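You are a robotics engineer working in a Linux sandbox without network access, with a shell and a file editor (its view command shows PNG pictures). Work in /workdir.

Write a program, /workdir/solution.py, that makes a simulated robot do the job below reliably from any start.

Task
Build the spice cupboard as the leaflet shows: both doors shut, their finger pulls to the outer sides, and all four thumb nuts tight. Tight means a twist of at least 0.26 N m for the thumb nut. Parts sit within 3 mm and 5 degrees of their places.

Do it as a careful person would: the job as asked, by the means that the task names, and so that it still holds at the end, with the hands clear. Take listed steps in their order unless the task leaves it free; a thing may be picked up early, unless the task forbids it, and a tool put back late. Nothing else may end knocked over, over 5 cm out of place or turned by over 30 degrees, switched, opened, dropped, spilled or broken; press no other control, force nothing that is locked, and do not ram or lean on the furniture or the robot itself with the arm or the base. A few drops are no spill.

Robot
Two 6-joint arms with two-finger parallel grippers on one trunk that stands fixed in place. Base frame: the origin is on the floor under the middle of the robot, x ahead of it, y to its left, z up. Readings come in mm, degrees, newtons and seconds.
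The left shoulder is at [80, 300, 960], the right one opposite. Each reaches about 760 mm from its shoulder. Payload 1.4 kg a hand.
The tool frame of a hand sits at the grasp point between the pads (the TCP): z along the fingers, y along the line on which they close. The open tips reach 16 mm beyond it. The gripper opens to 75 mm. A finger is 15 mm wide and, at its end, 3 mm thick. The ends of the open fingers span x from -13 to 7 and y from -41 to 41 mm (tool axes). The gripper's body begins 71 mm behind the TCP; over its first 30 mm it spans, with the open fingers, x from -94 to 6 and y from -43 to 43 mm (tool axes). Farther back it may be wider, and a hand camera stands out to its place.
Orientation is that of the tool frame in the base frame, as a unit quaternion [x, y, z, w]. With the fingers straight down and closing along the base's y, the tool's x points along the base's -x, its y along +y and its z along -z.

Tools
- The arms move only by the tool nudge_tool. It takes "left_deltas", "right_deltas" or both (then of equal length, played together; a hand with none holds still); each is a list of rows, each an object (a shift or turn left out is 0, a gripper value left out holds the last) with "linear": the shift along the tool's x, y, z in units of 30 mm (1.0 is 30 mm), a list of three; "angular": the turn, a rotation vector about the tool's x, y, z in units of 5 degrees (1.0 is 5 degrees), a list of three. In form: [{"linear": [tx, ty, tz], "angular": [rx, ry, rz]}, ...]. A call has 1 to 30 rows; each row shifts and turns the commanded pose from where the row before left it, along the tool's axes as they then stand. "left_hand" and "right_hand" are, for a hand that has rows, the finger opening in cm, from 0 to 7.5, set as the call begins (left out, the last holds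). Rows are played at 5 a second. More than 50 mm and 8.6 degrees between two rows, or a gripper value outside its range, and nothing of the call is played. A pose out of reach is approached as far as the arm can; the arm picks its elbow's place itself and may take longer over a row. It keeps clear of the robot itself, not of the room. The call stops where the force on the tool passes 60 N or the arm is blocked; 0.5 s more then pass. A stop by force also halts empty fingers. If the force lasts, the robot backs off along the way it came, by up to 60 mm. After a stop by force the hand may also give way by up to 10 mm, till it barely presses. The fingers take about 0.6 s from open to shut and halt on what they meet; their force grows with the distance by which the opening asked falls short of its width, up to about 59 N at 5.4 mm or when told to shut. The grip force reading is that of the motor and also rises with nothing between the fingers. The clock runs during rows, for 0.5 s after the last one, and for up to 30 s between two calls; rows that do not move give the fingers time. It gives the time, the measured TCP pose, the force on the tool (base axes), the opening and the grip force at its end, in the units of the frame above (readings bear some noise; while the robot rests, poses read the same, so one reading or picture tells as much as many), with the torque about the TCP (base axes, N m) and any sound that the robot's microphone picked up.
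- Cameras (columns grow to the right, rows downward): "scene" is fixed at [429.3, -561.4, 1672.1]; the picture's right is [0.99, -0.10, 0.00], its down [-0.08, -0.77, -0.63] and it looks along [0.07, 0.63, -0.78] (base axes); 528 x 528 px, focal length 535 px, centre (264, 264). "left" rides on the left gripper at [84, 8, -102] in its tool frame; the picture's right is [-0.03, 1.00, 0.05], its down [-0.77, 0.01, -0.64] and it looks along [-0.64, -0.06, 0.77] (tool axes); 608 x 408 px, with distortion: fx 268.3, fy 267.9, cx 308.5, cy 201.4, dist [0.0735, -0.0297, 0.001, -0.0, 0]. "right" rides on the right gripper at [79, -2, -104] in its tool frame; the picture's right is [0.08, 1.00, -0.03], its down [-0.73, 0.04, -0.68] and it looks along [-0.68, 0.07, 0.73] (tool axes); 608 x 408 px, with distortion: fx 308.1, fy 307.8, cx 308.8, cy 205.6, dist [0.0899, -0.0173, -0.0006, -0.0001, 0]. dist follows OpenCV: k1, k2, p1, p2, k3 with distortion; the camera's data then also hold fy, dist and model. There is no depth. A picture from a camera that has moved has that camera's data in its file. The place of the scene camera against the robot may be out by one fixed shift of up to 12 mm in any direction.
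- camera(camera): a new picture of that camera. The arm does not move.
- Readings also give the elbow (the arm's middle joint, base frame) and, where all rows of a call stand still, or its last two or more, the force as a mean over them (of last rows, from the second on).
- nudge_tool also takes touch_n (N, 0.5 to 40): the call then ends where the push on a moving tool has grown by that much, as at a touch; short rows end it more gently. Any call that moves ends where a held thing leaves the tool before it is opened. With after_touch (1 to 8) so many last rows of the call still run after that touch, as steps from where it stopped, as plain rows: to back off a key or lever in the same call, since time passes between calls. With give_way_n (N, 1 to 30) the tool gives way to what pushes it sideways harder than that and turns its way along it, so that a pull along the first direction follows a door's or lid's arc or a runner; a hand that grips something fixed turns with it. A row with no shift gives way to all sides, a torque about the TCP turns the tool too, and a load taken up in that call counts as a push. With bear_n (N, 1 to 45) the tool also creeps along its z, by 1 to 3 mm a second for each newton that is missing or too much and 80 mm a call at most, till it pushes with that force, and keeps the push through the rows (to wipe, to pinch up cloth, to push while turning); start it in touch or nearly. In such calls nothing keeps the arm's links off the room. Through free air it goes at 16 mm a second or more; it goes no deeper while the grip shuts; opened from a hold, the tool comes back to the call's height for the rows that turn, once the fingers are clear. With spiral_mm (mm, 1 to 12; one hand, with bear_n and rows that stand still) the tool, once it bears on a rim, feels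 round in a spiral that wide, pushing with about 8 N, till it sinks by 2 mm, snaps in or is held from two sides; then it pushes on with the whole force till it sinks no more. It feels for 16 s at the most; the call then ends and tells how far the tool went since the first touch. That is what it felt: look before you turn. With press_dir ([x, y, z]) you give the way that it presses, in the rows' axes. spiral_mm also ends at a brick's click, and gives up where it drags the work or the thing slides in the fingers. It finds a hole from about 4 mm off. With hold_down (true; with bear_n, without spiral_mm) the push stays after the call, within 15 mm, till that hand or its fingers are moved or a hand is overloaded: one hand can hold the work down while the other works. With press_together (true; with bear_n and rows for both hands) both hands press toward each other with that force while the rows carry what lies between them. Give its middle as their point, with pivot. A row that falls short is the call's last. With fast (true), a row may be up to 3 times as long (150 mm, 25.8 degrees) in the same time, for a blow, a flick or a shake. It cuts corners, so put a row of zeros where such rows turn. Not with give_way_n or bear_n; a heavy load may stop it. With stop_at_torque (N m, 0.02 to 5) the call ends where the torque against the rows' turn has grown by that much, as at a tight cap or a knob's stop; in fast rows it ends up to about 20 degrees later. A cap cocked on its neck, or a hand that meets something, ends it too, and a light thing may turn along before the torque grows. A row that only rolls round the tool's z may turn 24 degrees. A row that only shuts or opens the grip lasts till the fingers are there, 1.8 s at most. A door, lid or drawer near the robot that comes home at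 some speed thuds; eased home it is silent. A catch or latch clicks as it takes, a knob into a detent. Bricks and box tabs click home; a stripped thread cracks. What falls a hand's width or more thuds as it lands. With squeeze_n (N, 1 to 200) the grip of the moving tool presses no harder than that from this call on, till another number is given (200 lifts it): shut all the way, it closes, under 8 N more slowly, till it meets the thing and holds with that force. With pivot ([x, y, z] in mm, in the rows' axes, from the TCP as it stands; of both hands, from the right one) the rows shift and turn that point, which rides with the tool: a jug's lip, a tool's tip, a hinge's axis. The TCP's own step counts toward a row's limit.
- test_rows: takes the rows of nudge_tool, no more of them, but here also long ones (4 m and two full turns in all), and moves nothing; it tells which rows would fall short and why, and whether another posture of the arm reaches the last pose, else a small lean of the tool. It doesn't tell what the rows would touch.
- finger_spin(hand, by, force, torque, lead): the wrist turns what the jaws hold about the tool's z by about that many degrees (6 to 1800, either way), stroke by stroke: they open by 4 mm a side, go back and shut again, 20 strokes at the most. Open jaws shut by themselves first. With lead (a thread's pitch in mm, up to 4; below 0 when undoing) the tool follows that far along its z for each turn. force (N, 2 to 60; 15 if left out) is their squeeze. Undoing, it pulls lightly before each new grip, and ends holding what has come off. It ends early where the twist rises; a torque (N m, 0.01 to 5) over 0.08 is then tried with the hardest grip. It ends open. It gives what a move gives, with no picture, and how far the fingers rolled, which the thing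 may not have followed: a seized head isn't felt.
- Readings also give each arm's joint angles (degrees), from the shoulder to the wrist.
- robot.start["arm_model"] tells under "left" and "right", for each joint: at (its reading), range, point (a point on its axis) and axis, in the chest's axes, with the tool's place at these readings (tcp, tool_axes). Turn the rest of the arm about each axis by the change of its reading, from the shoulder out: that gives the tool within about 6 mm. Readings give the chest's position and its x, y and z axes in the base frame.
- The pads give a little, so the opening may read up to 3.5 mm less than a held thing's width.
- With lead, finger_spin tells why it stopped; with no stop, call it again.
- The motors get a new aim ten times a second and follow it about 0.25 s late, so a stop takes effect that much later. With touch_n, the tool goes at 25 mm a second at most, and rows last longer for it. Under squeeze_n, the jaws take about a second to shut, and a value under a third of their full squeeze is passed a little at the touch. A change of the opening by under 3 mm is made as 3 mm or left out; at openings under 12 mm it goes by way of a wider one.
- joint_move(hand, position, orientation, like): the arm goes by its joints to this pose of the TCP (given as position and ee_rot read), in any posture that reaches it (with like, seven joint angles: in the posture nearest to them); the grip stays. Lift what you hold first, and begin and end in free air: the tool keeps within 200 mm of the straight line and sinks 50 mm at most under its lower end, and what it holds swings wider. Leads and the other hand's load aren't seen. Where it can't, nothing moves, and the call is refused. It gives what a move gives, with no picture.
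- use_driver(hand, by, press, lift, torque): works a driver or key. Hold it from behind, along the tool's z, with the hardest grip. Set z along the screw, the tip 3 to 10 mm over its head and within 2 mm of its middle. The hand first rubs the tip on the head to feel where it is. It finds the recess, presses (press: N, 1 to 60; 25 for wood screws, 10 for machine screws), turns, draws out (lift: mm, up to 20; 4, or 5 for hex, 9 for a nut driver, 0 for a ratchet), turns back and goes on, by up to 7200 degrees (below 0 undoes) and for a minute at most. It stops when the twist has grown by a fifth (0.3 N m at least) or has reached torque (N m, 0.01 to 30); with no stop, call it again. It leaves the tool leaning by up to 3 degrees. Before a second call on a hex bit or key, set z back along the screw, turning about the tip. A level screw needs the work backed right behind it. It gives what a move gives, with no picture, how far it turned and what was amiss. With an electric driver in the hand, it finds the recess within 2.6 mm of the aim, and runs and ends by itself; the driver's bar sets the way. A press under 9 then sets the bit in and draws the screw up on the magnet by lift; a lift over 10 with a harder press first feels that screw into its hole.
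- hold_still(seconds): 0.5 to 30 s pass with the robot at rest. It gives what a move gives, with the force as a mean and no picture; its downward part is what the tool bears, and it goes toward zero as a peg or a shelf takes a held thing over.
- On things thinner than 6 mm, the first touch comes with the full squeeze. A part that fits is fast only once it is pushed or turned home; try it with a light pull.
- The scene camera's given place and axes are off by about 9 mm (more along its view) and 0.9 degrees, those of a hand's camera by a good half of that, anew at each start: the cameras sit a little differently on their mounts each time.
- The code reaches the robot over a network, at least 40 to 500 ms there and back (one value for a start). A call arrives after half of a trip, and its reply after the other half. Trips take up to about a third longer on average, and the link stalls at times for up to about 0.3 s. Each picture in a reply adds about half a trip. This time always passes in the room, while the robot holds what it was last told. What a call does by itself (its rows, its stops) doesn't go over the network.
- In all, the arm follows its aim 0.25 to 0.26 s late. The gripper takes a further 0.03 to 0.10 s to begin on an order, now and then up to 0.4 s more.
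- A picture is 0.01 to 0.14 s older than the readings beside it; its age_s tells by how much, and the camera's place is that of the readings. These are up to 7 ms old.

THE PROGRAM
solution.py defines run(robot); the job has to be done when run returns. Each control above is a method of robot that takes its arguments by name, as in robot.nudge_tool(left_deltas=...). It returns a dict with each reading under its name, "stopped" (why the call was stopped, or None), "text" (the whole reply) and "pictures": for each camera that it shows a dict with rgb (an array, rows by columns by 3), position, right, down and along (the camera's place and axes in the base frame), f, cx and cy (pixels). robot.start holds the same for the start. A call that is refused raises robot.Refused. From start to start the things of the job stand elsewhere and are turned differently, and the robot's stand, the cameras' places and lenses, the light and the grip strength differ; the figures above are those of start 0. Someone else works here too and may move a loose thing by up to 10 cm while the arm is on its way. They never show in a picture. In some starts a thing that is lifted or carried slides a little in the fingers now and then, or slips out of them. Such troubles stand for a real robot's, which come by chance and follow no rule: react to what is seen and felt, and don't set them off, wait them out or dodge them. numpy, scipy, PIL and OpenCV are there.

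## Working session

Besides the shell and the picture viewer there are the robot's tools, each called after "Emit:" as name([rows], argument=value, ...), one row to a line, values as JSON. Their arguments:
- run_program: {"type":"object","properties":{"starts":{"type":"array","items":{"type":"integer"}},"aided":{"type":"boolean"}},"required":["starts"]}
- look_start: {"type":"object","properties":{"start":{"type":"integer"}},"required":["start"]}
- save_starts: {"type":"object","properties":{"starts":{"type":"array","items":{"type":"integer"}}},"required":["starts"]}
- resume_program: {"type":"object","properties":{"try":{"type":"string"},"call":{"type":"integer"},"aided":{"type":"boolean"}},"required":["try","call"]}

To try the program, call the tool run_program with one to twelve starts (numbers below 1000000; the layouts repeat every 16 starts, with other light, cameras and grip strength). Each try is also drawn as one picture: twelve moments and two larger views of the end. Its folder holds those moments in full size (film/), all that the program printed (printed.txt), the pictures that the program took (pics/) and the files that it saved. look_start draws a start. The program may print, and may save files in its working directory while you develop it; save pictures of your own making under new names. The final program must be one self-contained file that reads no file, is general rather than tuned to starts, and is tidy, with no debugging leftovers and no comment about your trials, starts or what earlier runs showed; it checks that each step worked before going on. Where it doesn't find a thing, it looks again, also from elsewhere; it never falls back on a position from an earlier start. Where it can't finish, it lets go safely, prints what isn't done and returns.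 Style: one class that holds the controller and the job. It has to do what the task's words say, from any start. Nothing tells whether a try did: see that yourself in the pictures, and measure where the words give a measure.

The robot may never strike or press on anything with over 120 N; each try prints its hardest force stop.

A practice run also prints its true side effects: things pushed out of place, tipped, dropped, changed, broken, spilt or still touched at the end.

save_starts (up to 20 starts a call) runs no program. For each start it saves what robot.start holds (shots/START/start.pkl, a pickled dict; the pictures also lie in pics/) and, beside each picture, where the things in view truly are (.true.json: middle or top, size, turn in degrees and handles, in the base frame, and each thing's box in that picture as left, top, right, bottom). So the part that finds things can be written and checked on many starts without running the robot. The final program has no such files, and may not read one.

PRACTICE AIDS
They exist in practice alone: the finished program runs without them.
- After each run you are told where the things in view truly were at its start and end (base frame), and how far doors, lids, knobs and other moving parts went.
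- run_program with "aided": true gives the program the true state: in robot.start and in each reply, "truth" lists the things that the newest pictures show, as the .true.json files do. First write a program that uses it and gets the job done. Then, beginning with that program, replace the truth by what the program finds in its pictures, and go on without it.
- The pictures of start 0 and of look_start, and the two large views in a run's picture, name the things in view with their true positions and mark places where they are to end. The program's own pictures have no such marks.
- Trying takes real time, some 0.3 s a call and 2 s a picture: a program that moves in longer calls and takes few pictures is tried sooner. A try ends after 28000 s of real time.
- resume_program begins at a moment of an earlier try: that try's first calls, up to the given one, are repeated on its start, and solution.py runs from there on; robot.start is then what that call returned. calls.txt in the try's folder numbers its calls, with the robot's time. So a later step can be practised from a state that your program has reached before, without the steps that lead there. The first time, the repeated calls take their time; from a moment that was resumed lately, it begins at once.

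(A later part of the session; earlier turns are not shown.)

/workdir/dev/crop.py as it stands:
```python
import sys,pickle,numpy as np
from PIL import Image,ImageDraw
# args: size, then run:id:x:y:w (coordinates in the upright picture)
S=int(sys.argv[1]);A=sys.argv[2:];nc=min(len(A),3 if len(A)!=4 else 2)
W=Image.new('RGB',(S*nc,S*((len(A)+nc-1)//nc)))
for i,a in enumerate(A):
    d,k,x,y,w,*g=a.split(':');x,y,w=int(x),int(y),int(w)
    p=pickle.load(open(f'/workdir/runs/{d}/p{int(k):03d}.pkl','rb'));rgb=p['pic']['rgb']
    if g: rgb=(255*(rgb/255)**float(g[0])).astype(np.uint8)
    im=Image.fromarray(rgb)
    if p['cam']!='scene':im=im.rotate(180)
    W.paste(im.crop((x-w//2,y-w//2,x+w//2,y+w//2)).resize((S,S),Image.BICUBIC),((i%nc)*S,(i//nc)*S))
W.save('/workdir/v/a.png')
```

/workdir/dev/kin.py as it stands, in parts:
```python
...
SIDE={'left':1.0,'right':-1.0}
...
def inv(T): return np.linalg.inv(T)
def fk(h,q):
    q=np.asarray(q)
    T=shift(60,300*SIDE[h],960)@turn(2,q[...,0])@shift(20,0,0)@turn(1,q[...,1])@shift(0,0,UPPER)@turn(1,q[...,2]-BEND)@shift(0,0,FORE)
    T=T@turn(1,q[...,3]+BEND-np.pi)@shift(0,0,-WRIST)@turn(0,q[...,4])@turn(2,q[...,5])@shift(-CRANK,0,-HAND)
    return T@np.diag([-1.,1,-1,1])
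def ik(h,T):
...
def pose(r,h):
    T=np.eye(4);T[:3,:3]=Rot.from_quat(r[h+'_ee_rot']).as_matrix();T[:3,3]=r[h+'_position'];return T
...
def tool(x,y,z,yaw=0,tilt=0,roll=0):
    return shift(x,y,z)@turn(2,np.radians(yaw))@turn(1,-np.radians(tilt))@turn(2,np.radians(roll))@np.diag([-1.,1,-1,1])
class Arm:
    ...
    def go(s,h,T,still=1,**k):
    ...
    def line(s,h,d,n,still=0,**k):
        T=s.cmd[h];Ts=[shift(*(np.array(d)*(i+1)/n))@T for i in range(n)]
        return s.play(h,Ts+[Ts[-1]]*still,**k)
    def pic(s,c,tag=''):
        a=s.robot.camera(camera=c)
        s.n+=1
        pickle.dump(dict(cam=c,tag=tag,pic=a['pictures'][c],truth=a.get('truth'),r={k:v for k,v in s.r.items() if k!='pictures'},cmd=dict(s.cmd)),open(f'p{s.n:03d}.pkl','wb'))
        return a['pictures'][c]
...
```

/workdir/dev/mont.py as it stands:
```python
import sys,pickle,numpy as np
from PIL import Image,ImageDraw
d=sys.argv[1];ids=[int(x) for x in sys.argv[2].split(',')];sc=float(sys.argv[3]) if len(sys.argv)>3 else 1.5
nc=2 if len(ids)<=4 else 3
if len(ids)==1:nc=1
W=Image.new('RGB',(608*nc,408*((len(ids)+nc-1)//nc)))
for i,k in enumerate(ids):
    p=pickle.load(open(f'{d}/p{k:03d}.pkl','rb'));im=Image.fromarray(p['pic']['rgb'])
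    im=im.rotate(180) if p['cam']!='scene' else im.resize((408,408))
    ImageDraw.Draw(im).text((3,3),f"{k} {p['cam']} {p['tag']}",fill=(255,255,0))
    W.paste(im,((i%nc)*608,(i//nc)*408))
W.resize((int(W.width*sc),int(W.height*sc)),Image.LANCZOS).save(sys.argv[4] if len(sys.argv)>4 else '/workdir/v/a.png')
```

View /workdir/v/a.png

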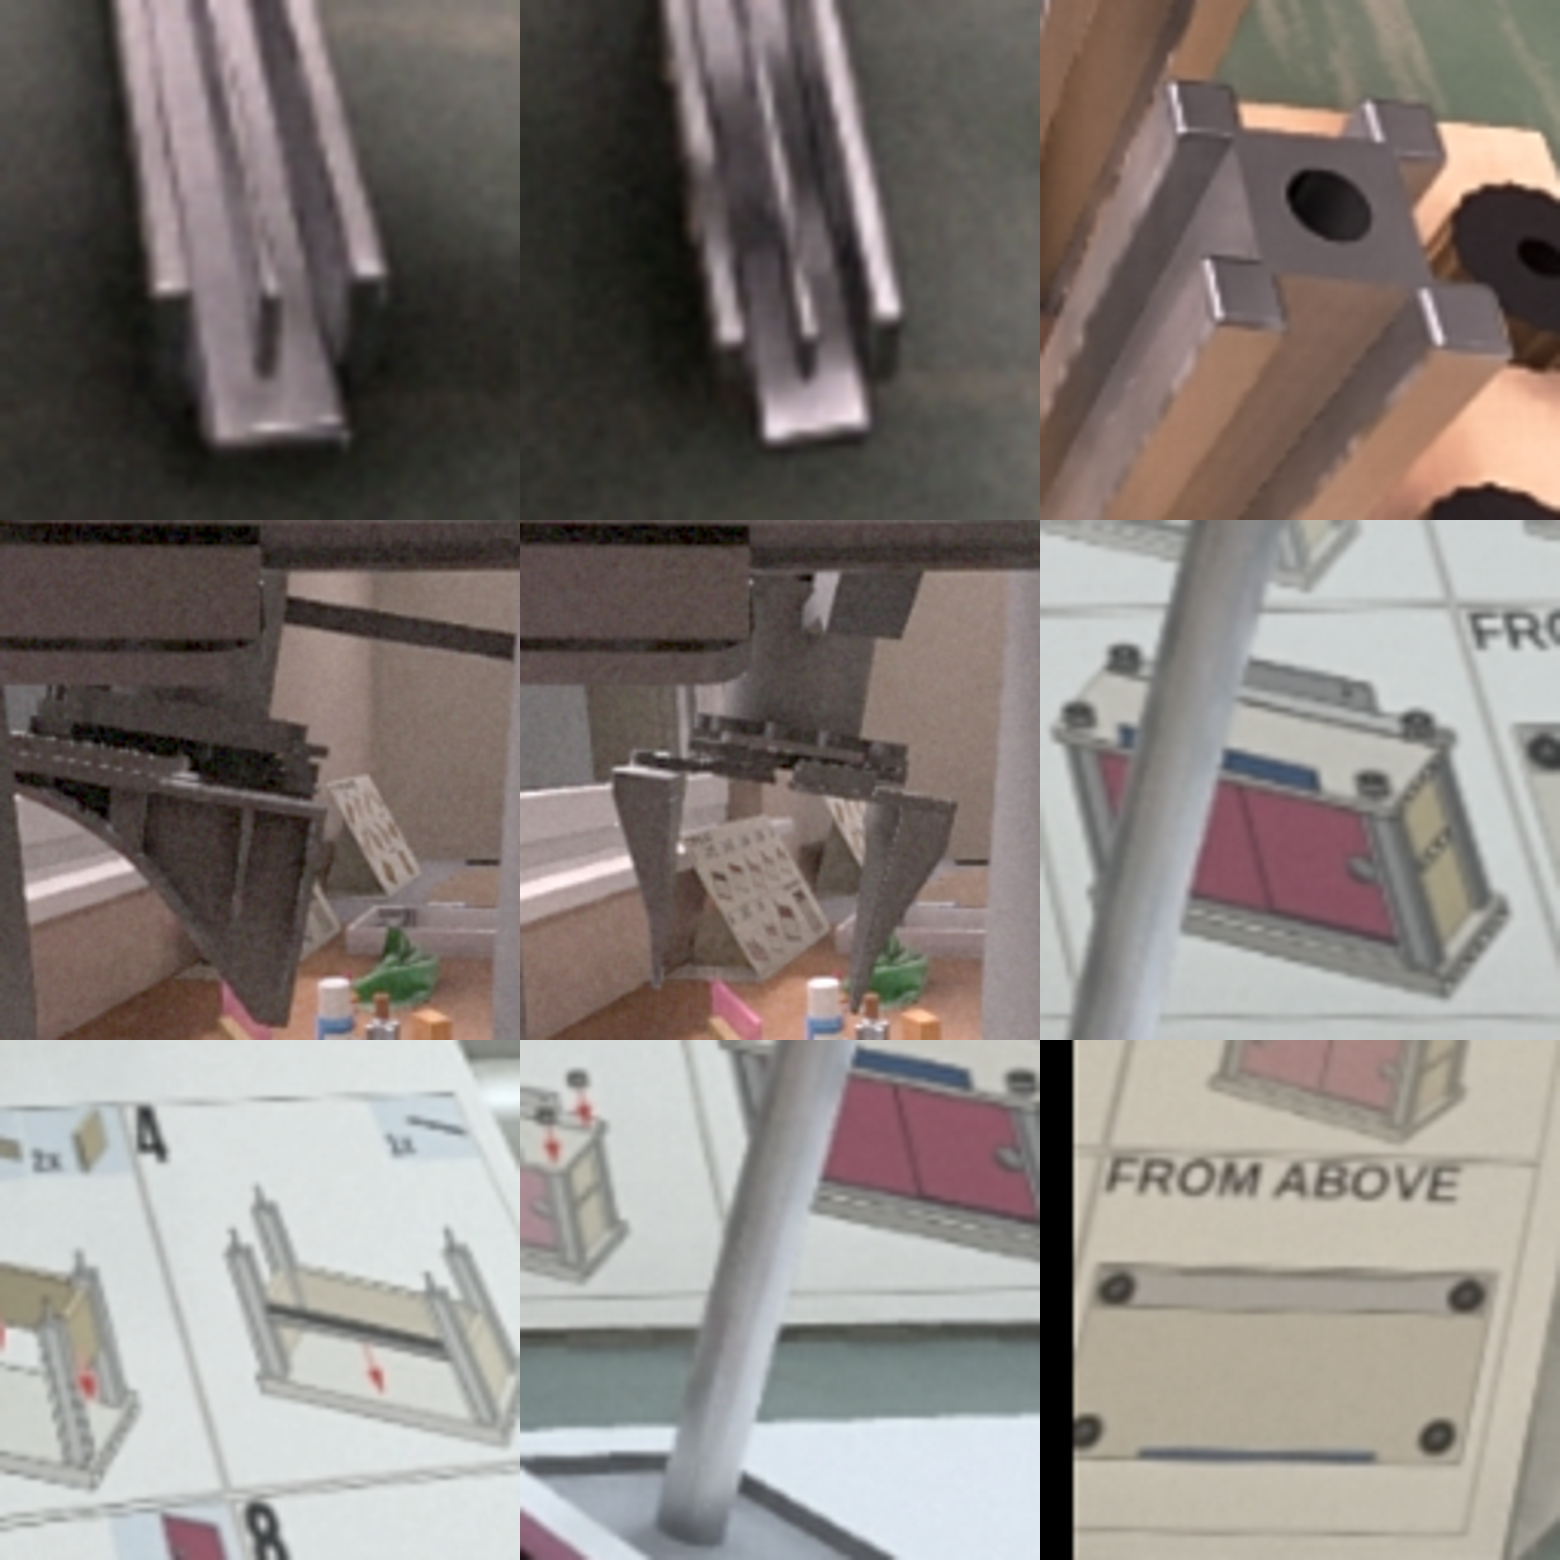

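```bash
cd /workdir; df -h . | tail -1; which gcc cc g++; python3 -c "import numba" ; pip list 2>/dev/null | head -30 | tr '\n' ';'; cat > t3.py <<'E'
import json,numpy as np
np.set_printoptions(precision=2,suppress=True,linewidth=200)
A=[]
for s in range(16):
    T={}
    for c in ['scene','left','right']:
        for t in json.load(open(f'shots/{s}/pics/000_{c}.true.json'))['things']:
            T[(t['name'],tuple(t['centre']))]=t
    A.append(list(T.values()))
g=lambda T,n:[t for t in T if t['name']==n]
S=np.array([sum(g(T,n)[0]['size'][0] for n in ['cabinet top','double track','hanging rail','long plank','notched shelf']) for T in A]);S=S/1207
print(S)
for n in sorted({t['name'] for t in A[0]}):
    z=np.array([g(T,n)[0]['size'] for T in A])
    lo=((z-.5)/S[:,None]).max(0);hi=((z+.5)/S[:,None]).min(0)
    f=np.array([np.array(g(T,n)[0]['foot_top_z'])-g(T,'double track')[0]['foot_top_z'][0] for T in A])/S[:,None]
    print(n,(z/S[:,None]).mean(0),lo,hi,f.mean(0),f.std(0))
for T in A: print([(t['yaw'],t['tilt']) for t in g(T,'sliding door')],[(t['tilt'],np.array(t['foot_top_z'])-g(T,'double track')[0]['foot_top_z'][0]) for t in g(T,'cabinet top')])
E
python3 t3.py
```

```text
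/dev/vda        252G  1.5G   80G   2% /
[1.   1.08 1.   0.97 0.98 1.04 1.08 1.04 0.97 0.97 1.09 1.1  1.   0.99 1.01 1.09]
cabinet top [267.73 132.03  31.93] [267.63 132.02  31.84] [267.76 132.14  32.06] [ 6.26 49.93] [7.15 5.82]
corner post [ 23.28  23.28 133.55] [ 23.31  23.31 133.5 ] [ 23.37  23.37 133.48] [  6.03 139.29] [0.28 0.4 ]
double track [218.31  16.21  11.75] [218.16  16.07  11.63] [218.5   16.14  11.72] [ 0.  11.7] [0.   0.44]
hanging rail [260.04  26.07  27.05] [259.95  26.18  27.1 ] [260.26  26.24  27.2 ] [-0.   27.37] [0.32 0.45]
long plank [218.31   9.8   60.07] [218.16   9.68  60.15] [218.5    9.76  60.16] [ 6.03 65.99] [0.28 0.47]
notched shelf [242.62  89.75  25.1 ] [242.5   89.76  25.21] [242.65  89.85  25.25] [ 0.   25.41] [0.46 0.42]
short plank [82.56  9.8  60.07] [82.5   9.68 60.15] [82.53  9.76 60.16] [ 6.03 65.99] [0.28 0.47]
sliding door [114.12   3.91 126.55] [114.03   3.61 126.45] [114.06   4.11 126.5 ] [  6.03 132.22] [0.28 0.45]
[(15.0, 3), (15.0, 3)] [(3, array([ 5., 48.]))]
[(-5.0, 3), (-5.0, 3)] [(0, array([12., 47.]))]
[(10.0, 3), (10.0, 3)] [(0, array([12., 45.]))]
[(-5.0, 3), (-5.0, 3)] [(3, array([ 8., 47.]))]
[(5.0, 3), (5.0, 3)] [(0, array([14., 46.]))]
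[(13.0, 3), (13.0, 3)] [(0, array([13., 47.]))]
[(3.0, 3), (3.0, 3)] [(0, array([15., 49.]))]
[(-7.0, 3), (-7.0, 3)] [(6, array([-3., 61.]))]
[(-7.0, 3), (-7.0, 3)] [(6, array([-6., 56.]))]
[(14.0, 3), (14.0, 3)] [(7, array([-6., 60.]))]
[(1.0, 3), (1.0, 3)] [(3, array([ 5., 52.]))]
[(2.0, 3), (2.0, 3)] [(0, array([15., 50.]))]
[(20.0, 3), (20.0, 3)] [(0, array([14., 46.]))]
[(14.0, 3), (14.0, 3)] [(5, array([ 2., 57.]))]
[(27.0, 3), (27.0, 3)] [(3, array([ 6., 47.]))]
[(7.0, 3), (7.0, 3)] [(7, array([-2., 60.]))]which: no gcc in (/usr/local/sbin:/usr/local/bin:/usr/sbin:/usr/bin:/sbin:/bin)
which: no cc in (/usr/local/sbin:/usr/local/bin:/usr/sbin:/usr/bin:/sbin:/bin)
which: no g++ in (/usr/local/sbin:/usr/local/bin:/usr/sbin:/usr/bin:/sbin:/bin)
Traceback (most recent call last):
  File "<string>", line 1, in <module>
    import numba
ModuleNotFoundError: No module named 'numba'
```

```bash
cd /workdir
cat > solution.py <<'E'
import sys;sys.path.insert(0,'/workdir/dev')
from kin import *
def run(robot):
    sys.stdout=open('log.txt','w',buffering=1)
    a=Arm(robot);rng=np.random.default_rng(1)
    X={}
    for h in SIDE:
        p=robot.start['pictures'][h];C=np.eye(4);C[:3,:3]=np.c_[p['right'],p['down'],p['along']];C[:3,3]=p['position']
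        X[h]=inv(pose(robot.start,h))@C
    G=np.array([[0,0,16,1],[110,0,-115,1],[90,0,-90,1],[-94,43,-60,1],[-94,-43,-60,1],[6,43,-60,1],[6,-43,-60,1]]).T
    def safe(h,q):
        P=fk(h,q)@G
        return (P[...,2,:].min(-1)>955)&(P[...,0,:].max(-1)<720)
    def view(h,p,dmax,tag):
        q=rng.uniform(np.radians([-70,-30,30,-30,-50,-105]),np.radians([70,75,140,86,50,105]),(40000,6))
        c=(inv(fk(h,q)@X[h])@np.r_[p,1])
        ok=safe(h,q)&(c[:,2]>50)&(c[:,2]<dmax)&(abs(c[:,0]/c[:,2])<.35)&(abs(c[:,1]/c[:,2]+.33)<.1)
        q0=ik(h,a.cmd[h])
        for k in q[ok]:
            if safe(h,np.linspace(q0,k,20)).all():
                a.go(h,fk(h,k),grip=0);a.pic(h,tag);return
        print('none',tag)
    park={h:tool(250,520*SIDE[h],1040,50*SIDE[h],30) for h in SIDE}
    for h in SIDE:
        a.go(h,tool(330,250*SIDE[h],1010,0,10))
        for g in [75,40,0]:
            a.line(h,[0,0,0],3,grip=g);a.pic(h,'fingers')
        a.go(h,park[h])
    a.pic('scene')
    for h in SIDE:
        for i in range(36): view(h,[587,16,750],480,'base')
        for n,p in ([('planks',[470,340,780]),('door',[395,430,800]),('rail',[640,340,740]),('shelf',[382,71,740])] if h=='left' else [('post',[450,-250,820]),('nut',[390,-260,760]),('top',[674,-325,760])]):
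            for i in range(4): view(h,p,370,n)
        a.go(h,park[h])
E
```

```text
(no output)
```

Emit:
run_program(starts=[6,22,38], aided=true)

```text
start 6: the program ran to its end; ended at 402 s after 220 calls; force stops 0; side effects: none; picture: runs/007_start6/film.png
truly, at the start (base frame, mm): double track middle [596.0, 362.0, 732.0], turned -85.0 degrees; short plank middle [397.0, 376.0, 764.0], turned -177.0 degrees; short plank middle [400.0, 332.0, 764.0], turned -177.0 degrees; short plank middle [402.0, 288.0, 764.0], turned -177.0 degrees; notched shelf middle [382.0, 71.0, 739.0], turned -99.0 degrees; short plank middle [404.0, 244.0, 764.0], turned -177.0 degrees; long plank middle [497.0, 351.0, 764.0], turned 91.0 degrees; long plank middle [543.0, 352.0, 764.0], turned 91.0 degrees; cabinet top middle [674.0, -325.0, 757.0], turned -83.0 degrees; sliding door middle [392.0, 466.0, 800.0], turned 3.0 degrees; sliding door middle [395.0, 423.0, 800.0], turned 3.0 degrees; corner post middle [470.0, -175.0, 804.0], turned 85.0 degrees; hanging rail middle [653.0, 358.0, 740.0], turned -85.0 degrees; corner post middle [464.0, -235.0, 804.0], turned 85.0 degrees; corner post middle [459.0, -296.0, 804.0], turned 85.0 degrees; corner post middle [453.0, -356.0, 804.0], turned -92.0 degrees
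truly, at the end (base frame, mm): double track middle [596.0, 362.0, 732.0], turned -85.0 degrees; short plank middle [397.0, 376.0, 764.0], turned -177.0 degrees; short plank middle [400.0, 332.0, 764.0], turned -177.0 degrees; short plank middle [402.0, 288.0, 764.0], turned -177.0 degrees; notched shelf middle [382.0, 71.0, 739.0], turned -99.0 degrees; short plank middle [404.0, 244.0, 764.0], turned -177.0 degrees; long plank middle [497.0, 351.0, 764.0], turned 91.0 degrees; long plank middle [543.0, 352.0, 764.0], turned 91.0 degrees; cabinet top middle [674.0, -325.0, 757.0], turned -83.0 degrees; sliding door middle [392.0, 466.0, 800.0], turned 3.0 degrees; sliding door middle [395.0, 423.0, 800.0], turned 3.0 degrees; corner post middle [470.0, -175.0, 804.0], turned 85.0 degrees; hanging rail middle [653.0, 358.0, 740.0], turned -85.0 degrees; corner post middle [464.0, -235.0, 804.0], turned 85.0 degrees; corner post middle [459.0, -296.0, 804.0], turned 85.0 degrees; corner post middle [453.0, -356.0, 804.0], turned -92.0 degrees

start 22: the program ran to its end; ended at 358 s after 218 calls; force stops 0; side effects: none; picture: runs/007_start22/film.png
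truly, at the start (base frame, mm): double track middle [595.0, 362.0, 732.0], turned -85.0 degrees; short plank middle [397.0, 376.0, 764.0], turned -177.0 degrees; short plank middle [399.0, 332.0, 764.0], turned -177.0 degrees; short plank middle [402.0, 288.0, 764.0], turned -177.0 degrees; notched shelf middle [382.0, 72.0, 739.0], turned -99.0 degrees; short plank middle [404.0, 245.0, 764.0], turned -177.0 degrees; long plank middle [497.0, 352.0, 764.0], turned 91.0 degrees; long plank middle [543.0, 352.0, 764.0], turned 91.0 degrees; cabinet top middle [674.0, -325.0, 757.0], turned -83.0 degrees; sliding door middle [392.0, 467.0, 800.0], turned 3.0 degrees; sliding door middle [394.0, 423.0, 800.0], turned 3.0 degrees; corner post middle [470.0, -175.0, 804.0], turned 85.0 degrees; hanging rail middle [653.0, 358.0, 740.0], turned -85.0 degrees; corner post middle [464.0, -235.0, 804.0], turned 85.0 degrees; corner post middle [459.0, -296.0, 804.0], turned 85.0 degrees; corner post middle [454.0, -356.0, 804.0], turned -92.0 degrees
truly, at the end (base frame, mm): double track middle [595.0, 362.0, 732.0], turned -85.0 degrees; short plank middle [397.0, 376.0, 764.0], turned -177.0 degrees; short plank middle [399.0, 332.0, 764.0], turned -177.0 degrees; short plank middle [402.0, 288.0, 764.0], turned -177.0 degrees; notched shelf middle [382.0, 72.0, 739.0], turned -99.0 degrees; short plank middle [404.0, 245.0, 764.0], turned -177.0 degrees; long plank middle [497.0, 352.0, 764.0], turned 91.0 degrees; long plank middle [543.0, 352.0, 764.0], turned 91.0 degrees; cabinet top middle [674.0, -325.0, 757.0], turned -83.0 degrees; sliding door middle [392.0, 467.0, 800.0], turned 3.0 degrees; sliding door middle [394.0, 423.0, 800.0], turned 3.0 degrees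; corner post middle [470.0, -175.0, 804.0], turned 85.0 degrees; hanging rail middle [653.0, 358.0, 740.0], turned -85.0 degrees; corner post middle [464.0, -235.0, 804.0], turned 85.0 degrees; corner post middle [459.0, -296.0, 804.0], turned 85.0 degrees; corner post middle [454.0, -356.0, 804.0], turned -92.0 degrees

start 38: the program ran to its end; ended at 365 s after 220 calls; force stops 0; side effects: none; picture: runs/007_start38/film.png
truly, at the start (base frame, mm): double track middle [595.0, 362.0, 732.0], turned -85.0 degrees; short plank middle [397.0, 376.0, 764.0], turned -177.0 degrees; short plank middle [399.0, 332.0, 764.0], turned -177.0 degrees; short plank middle [402.0, 288.0, 764.0], turned -177.0 degrees; notched shelf middle [382.0, 72.0, 739.0], turned -99.0 degrees; short plank middle [404.0, 245.0, 764.0], turned -177.0 degrees; long plank middle [497.0, 352.0, 764.0], turned 91.0 degrees; long plank middle [543.0, 352.0, 764.0], turned 91.0 degrees; cabinet top middle [674.0, -325.0, 757.0], turned -83.0 degrees; sliding door middle [392.0, 467.0, 800.0], turned 3.0 degrees; sliding door middle [394.0, 423.0, 800.0], turned 3.0 degrees; corner post middle [470.0, -175.0, 804.0], turned 85.0 degrees; hanging rail middle [653.0, 358.0, 740.0], turned -85.0 degrees; corner post middle [464.0, -235.0, 804.0], turned 85.0 degrees; corner post middle [459.0, -296.0, 804.0], turned 85.0 degrees; corner post middle [454.0, -356.0, 804.0], turned -92.0 degrees
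truly, at the end (base frame, mm): double track middle [595.0, 362.0, 732.0], turned -85.0 degrees; short plank middle [397.0, 376.0, 764.0], turned -177.0 degrees; short plank middle [399.0, 332.0, 764.0], turned -177.0 degrees; short plank middle [402.0, 288.0, 764.0], turned -177.0 degrees; notched shelf middle [382.0, 72.0, 739.0], turned -99.0 degrees; short plank middle [404.0, 245.0, 764.0], turned -177.0 degrees; long plank middle [497.0, 352.0, 764.0], turned 91.0 degrees; long plank middle [543.0, 352.0, 764.0], turned 91.0 degrees; cabinet top middle [674.0, -325.0, 757.0], turned -83.0 degrees; sliding door middle [392.0, 467.0, 800.0], turned 3.0 degrees; sliding door middle [394.0, 423.0, 800.0], turned 3.0 degrees; corner post middle [470.0, -175.0, 804.0], turned 85.0 degrees; hanging rail middle [653.0, 358.0, 740.0], turned -85.0 degrees; corner post middle [464.0, -235.0, 804.0], turned 85.0 degrees; corner post middle [459.0, -296.0, 804.0], turned 85.0 degrees; corner post middle [454.0, -356.0, 804.0], turned -92.0 degrees
```

```bash
cd /workdir; cut -c1-200 runs/007_start6/log.txt | head -20; python3 dev/mont.py runs/007_start6 1,3,4,6,8,9,10,62,63 1.05 v/a.png
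```

```text
(no output)
```

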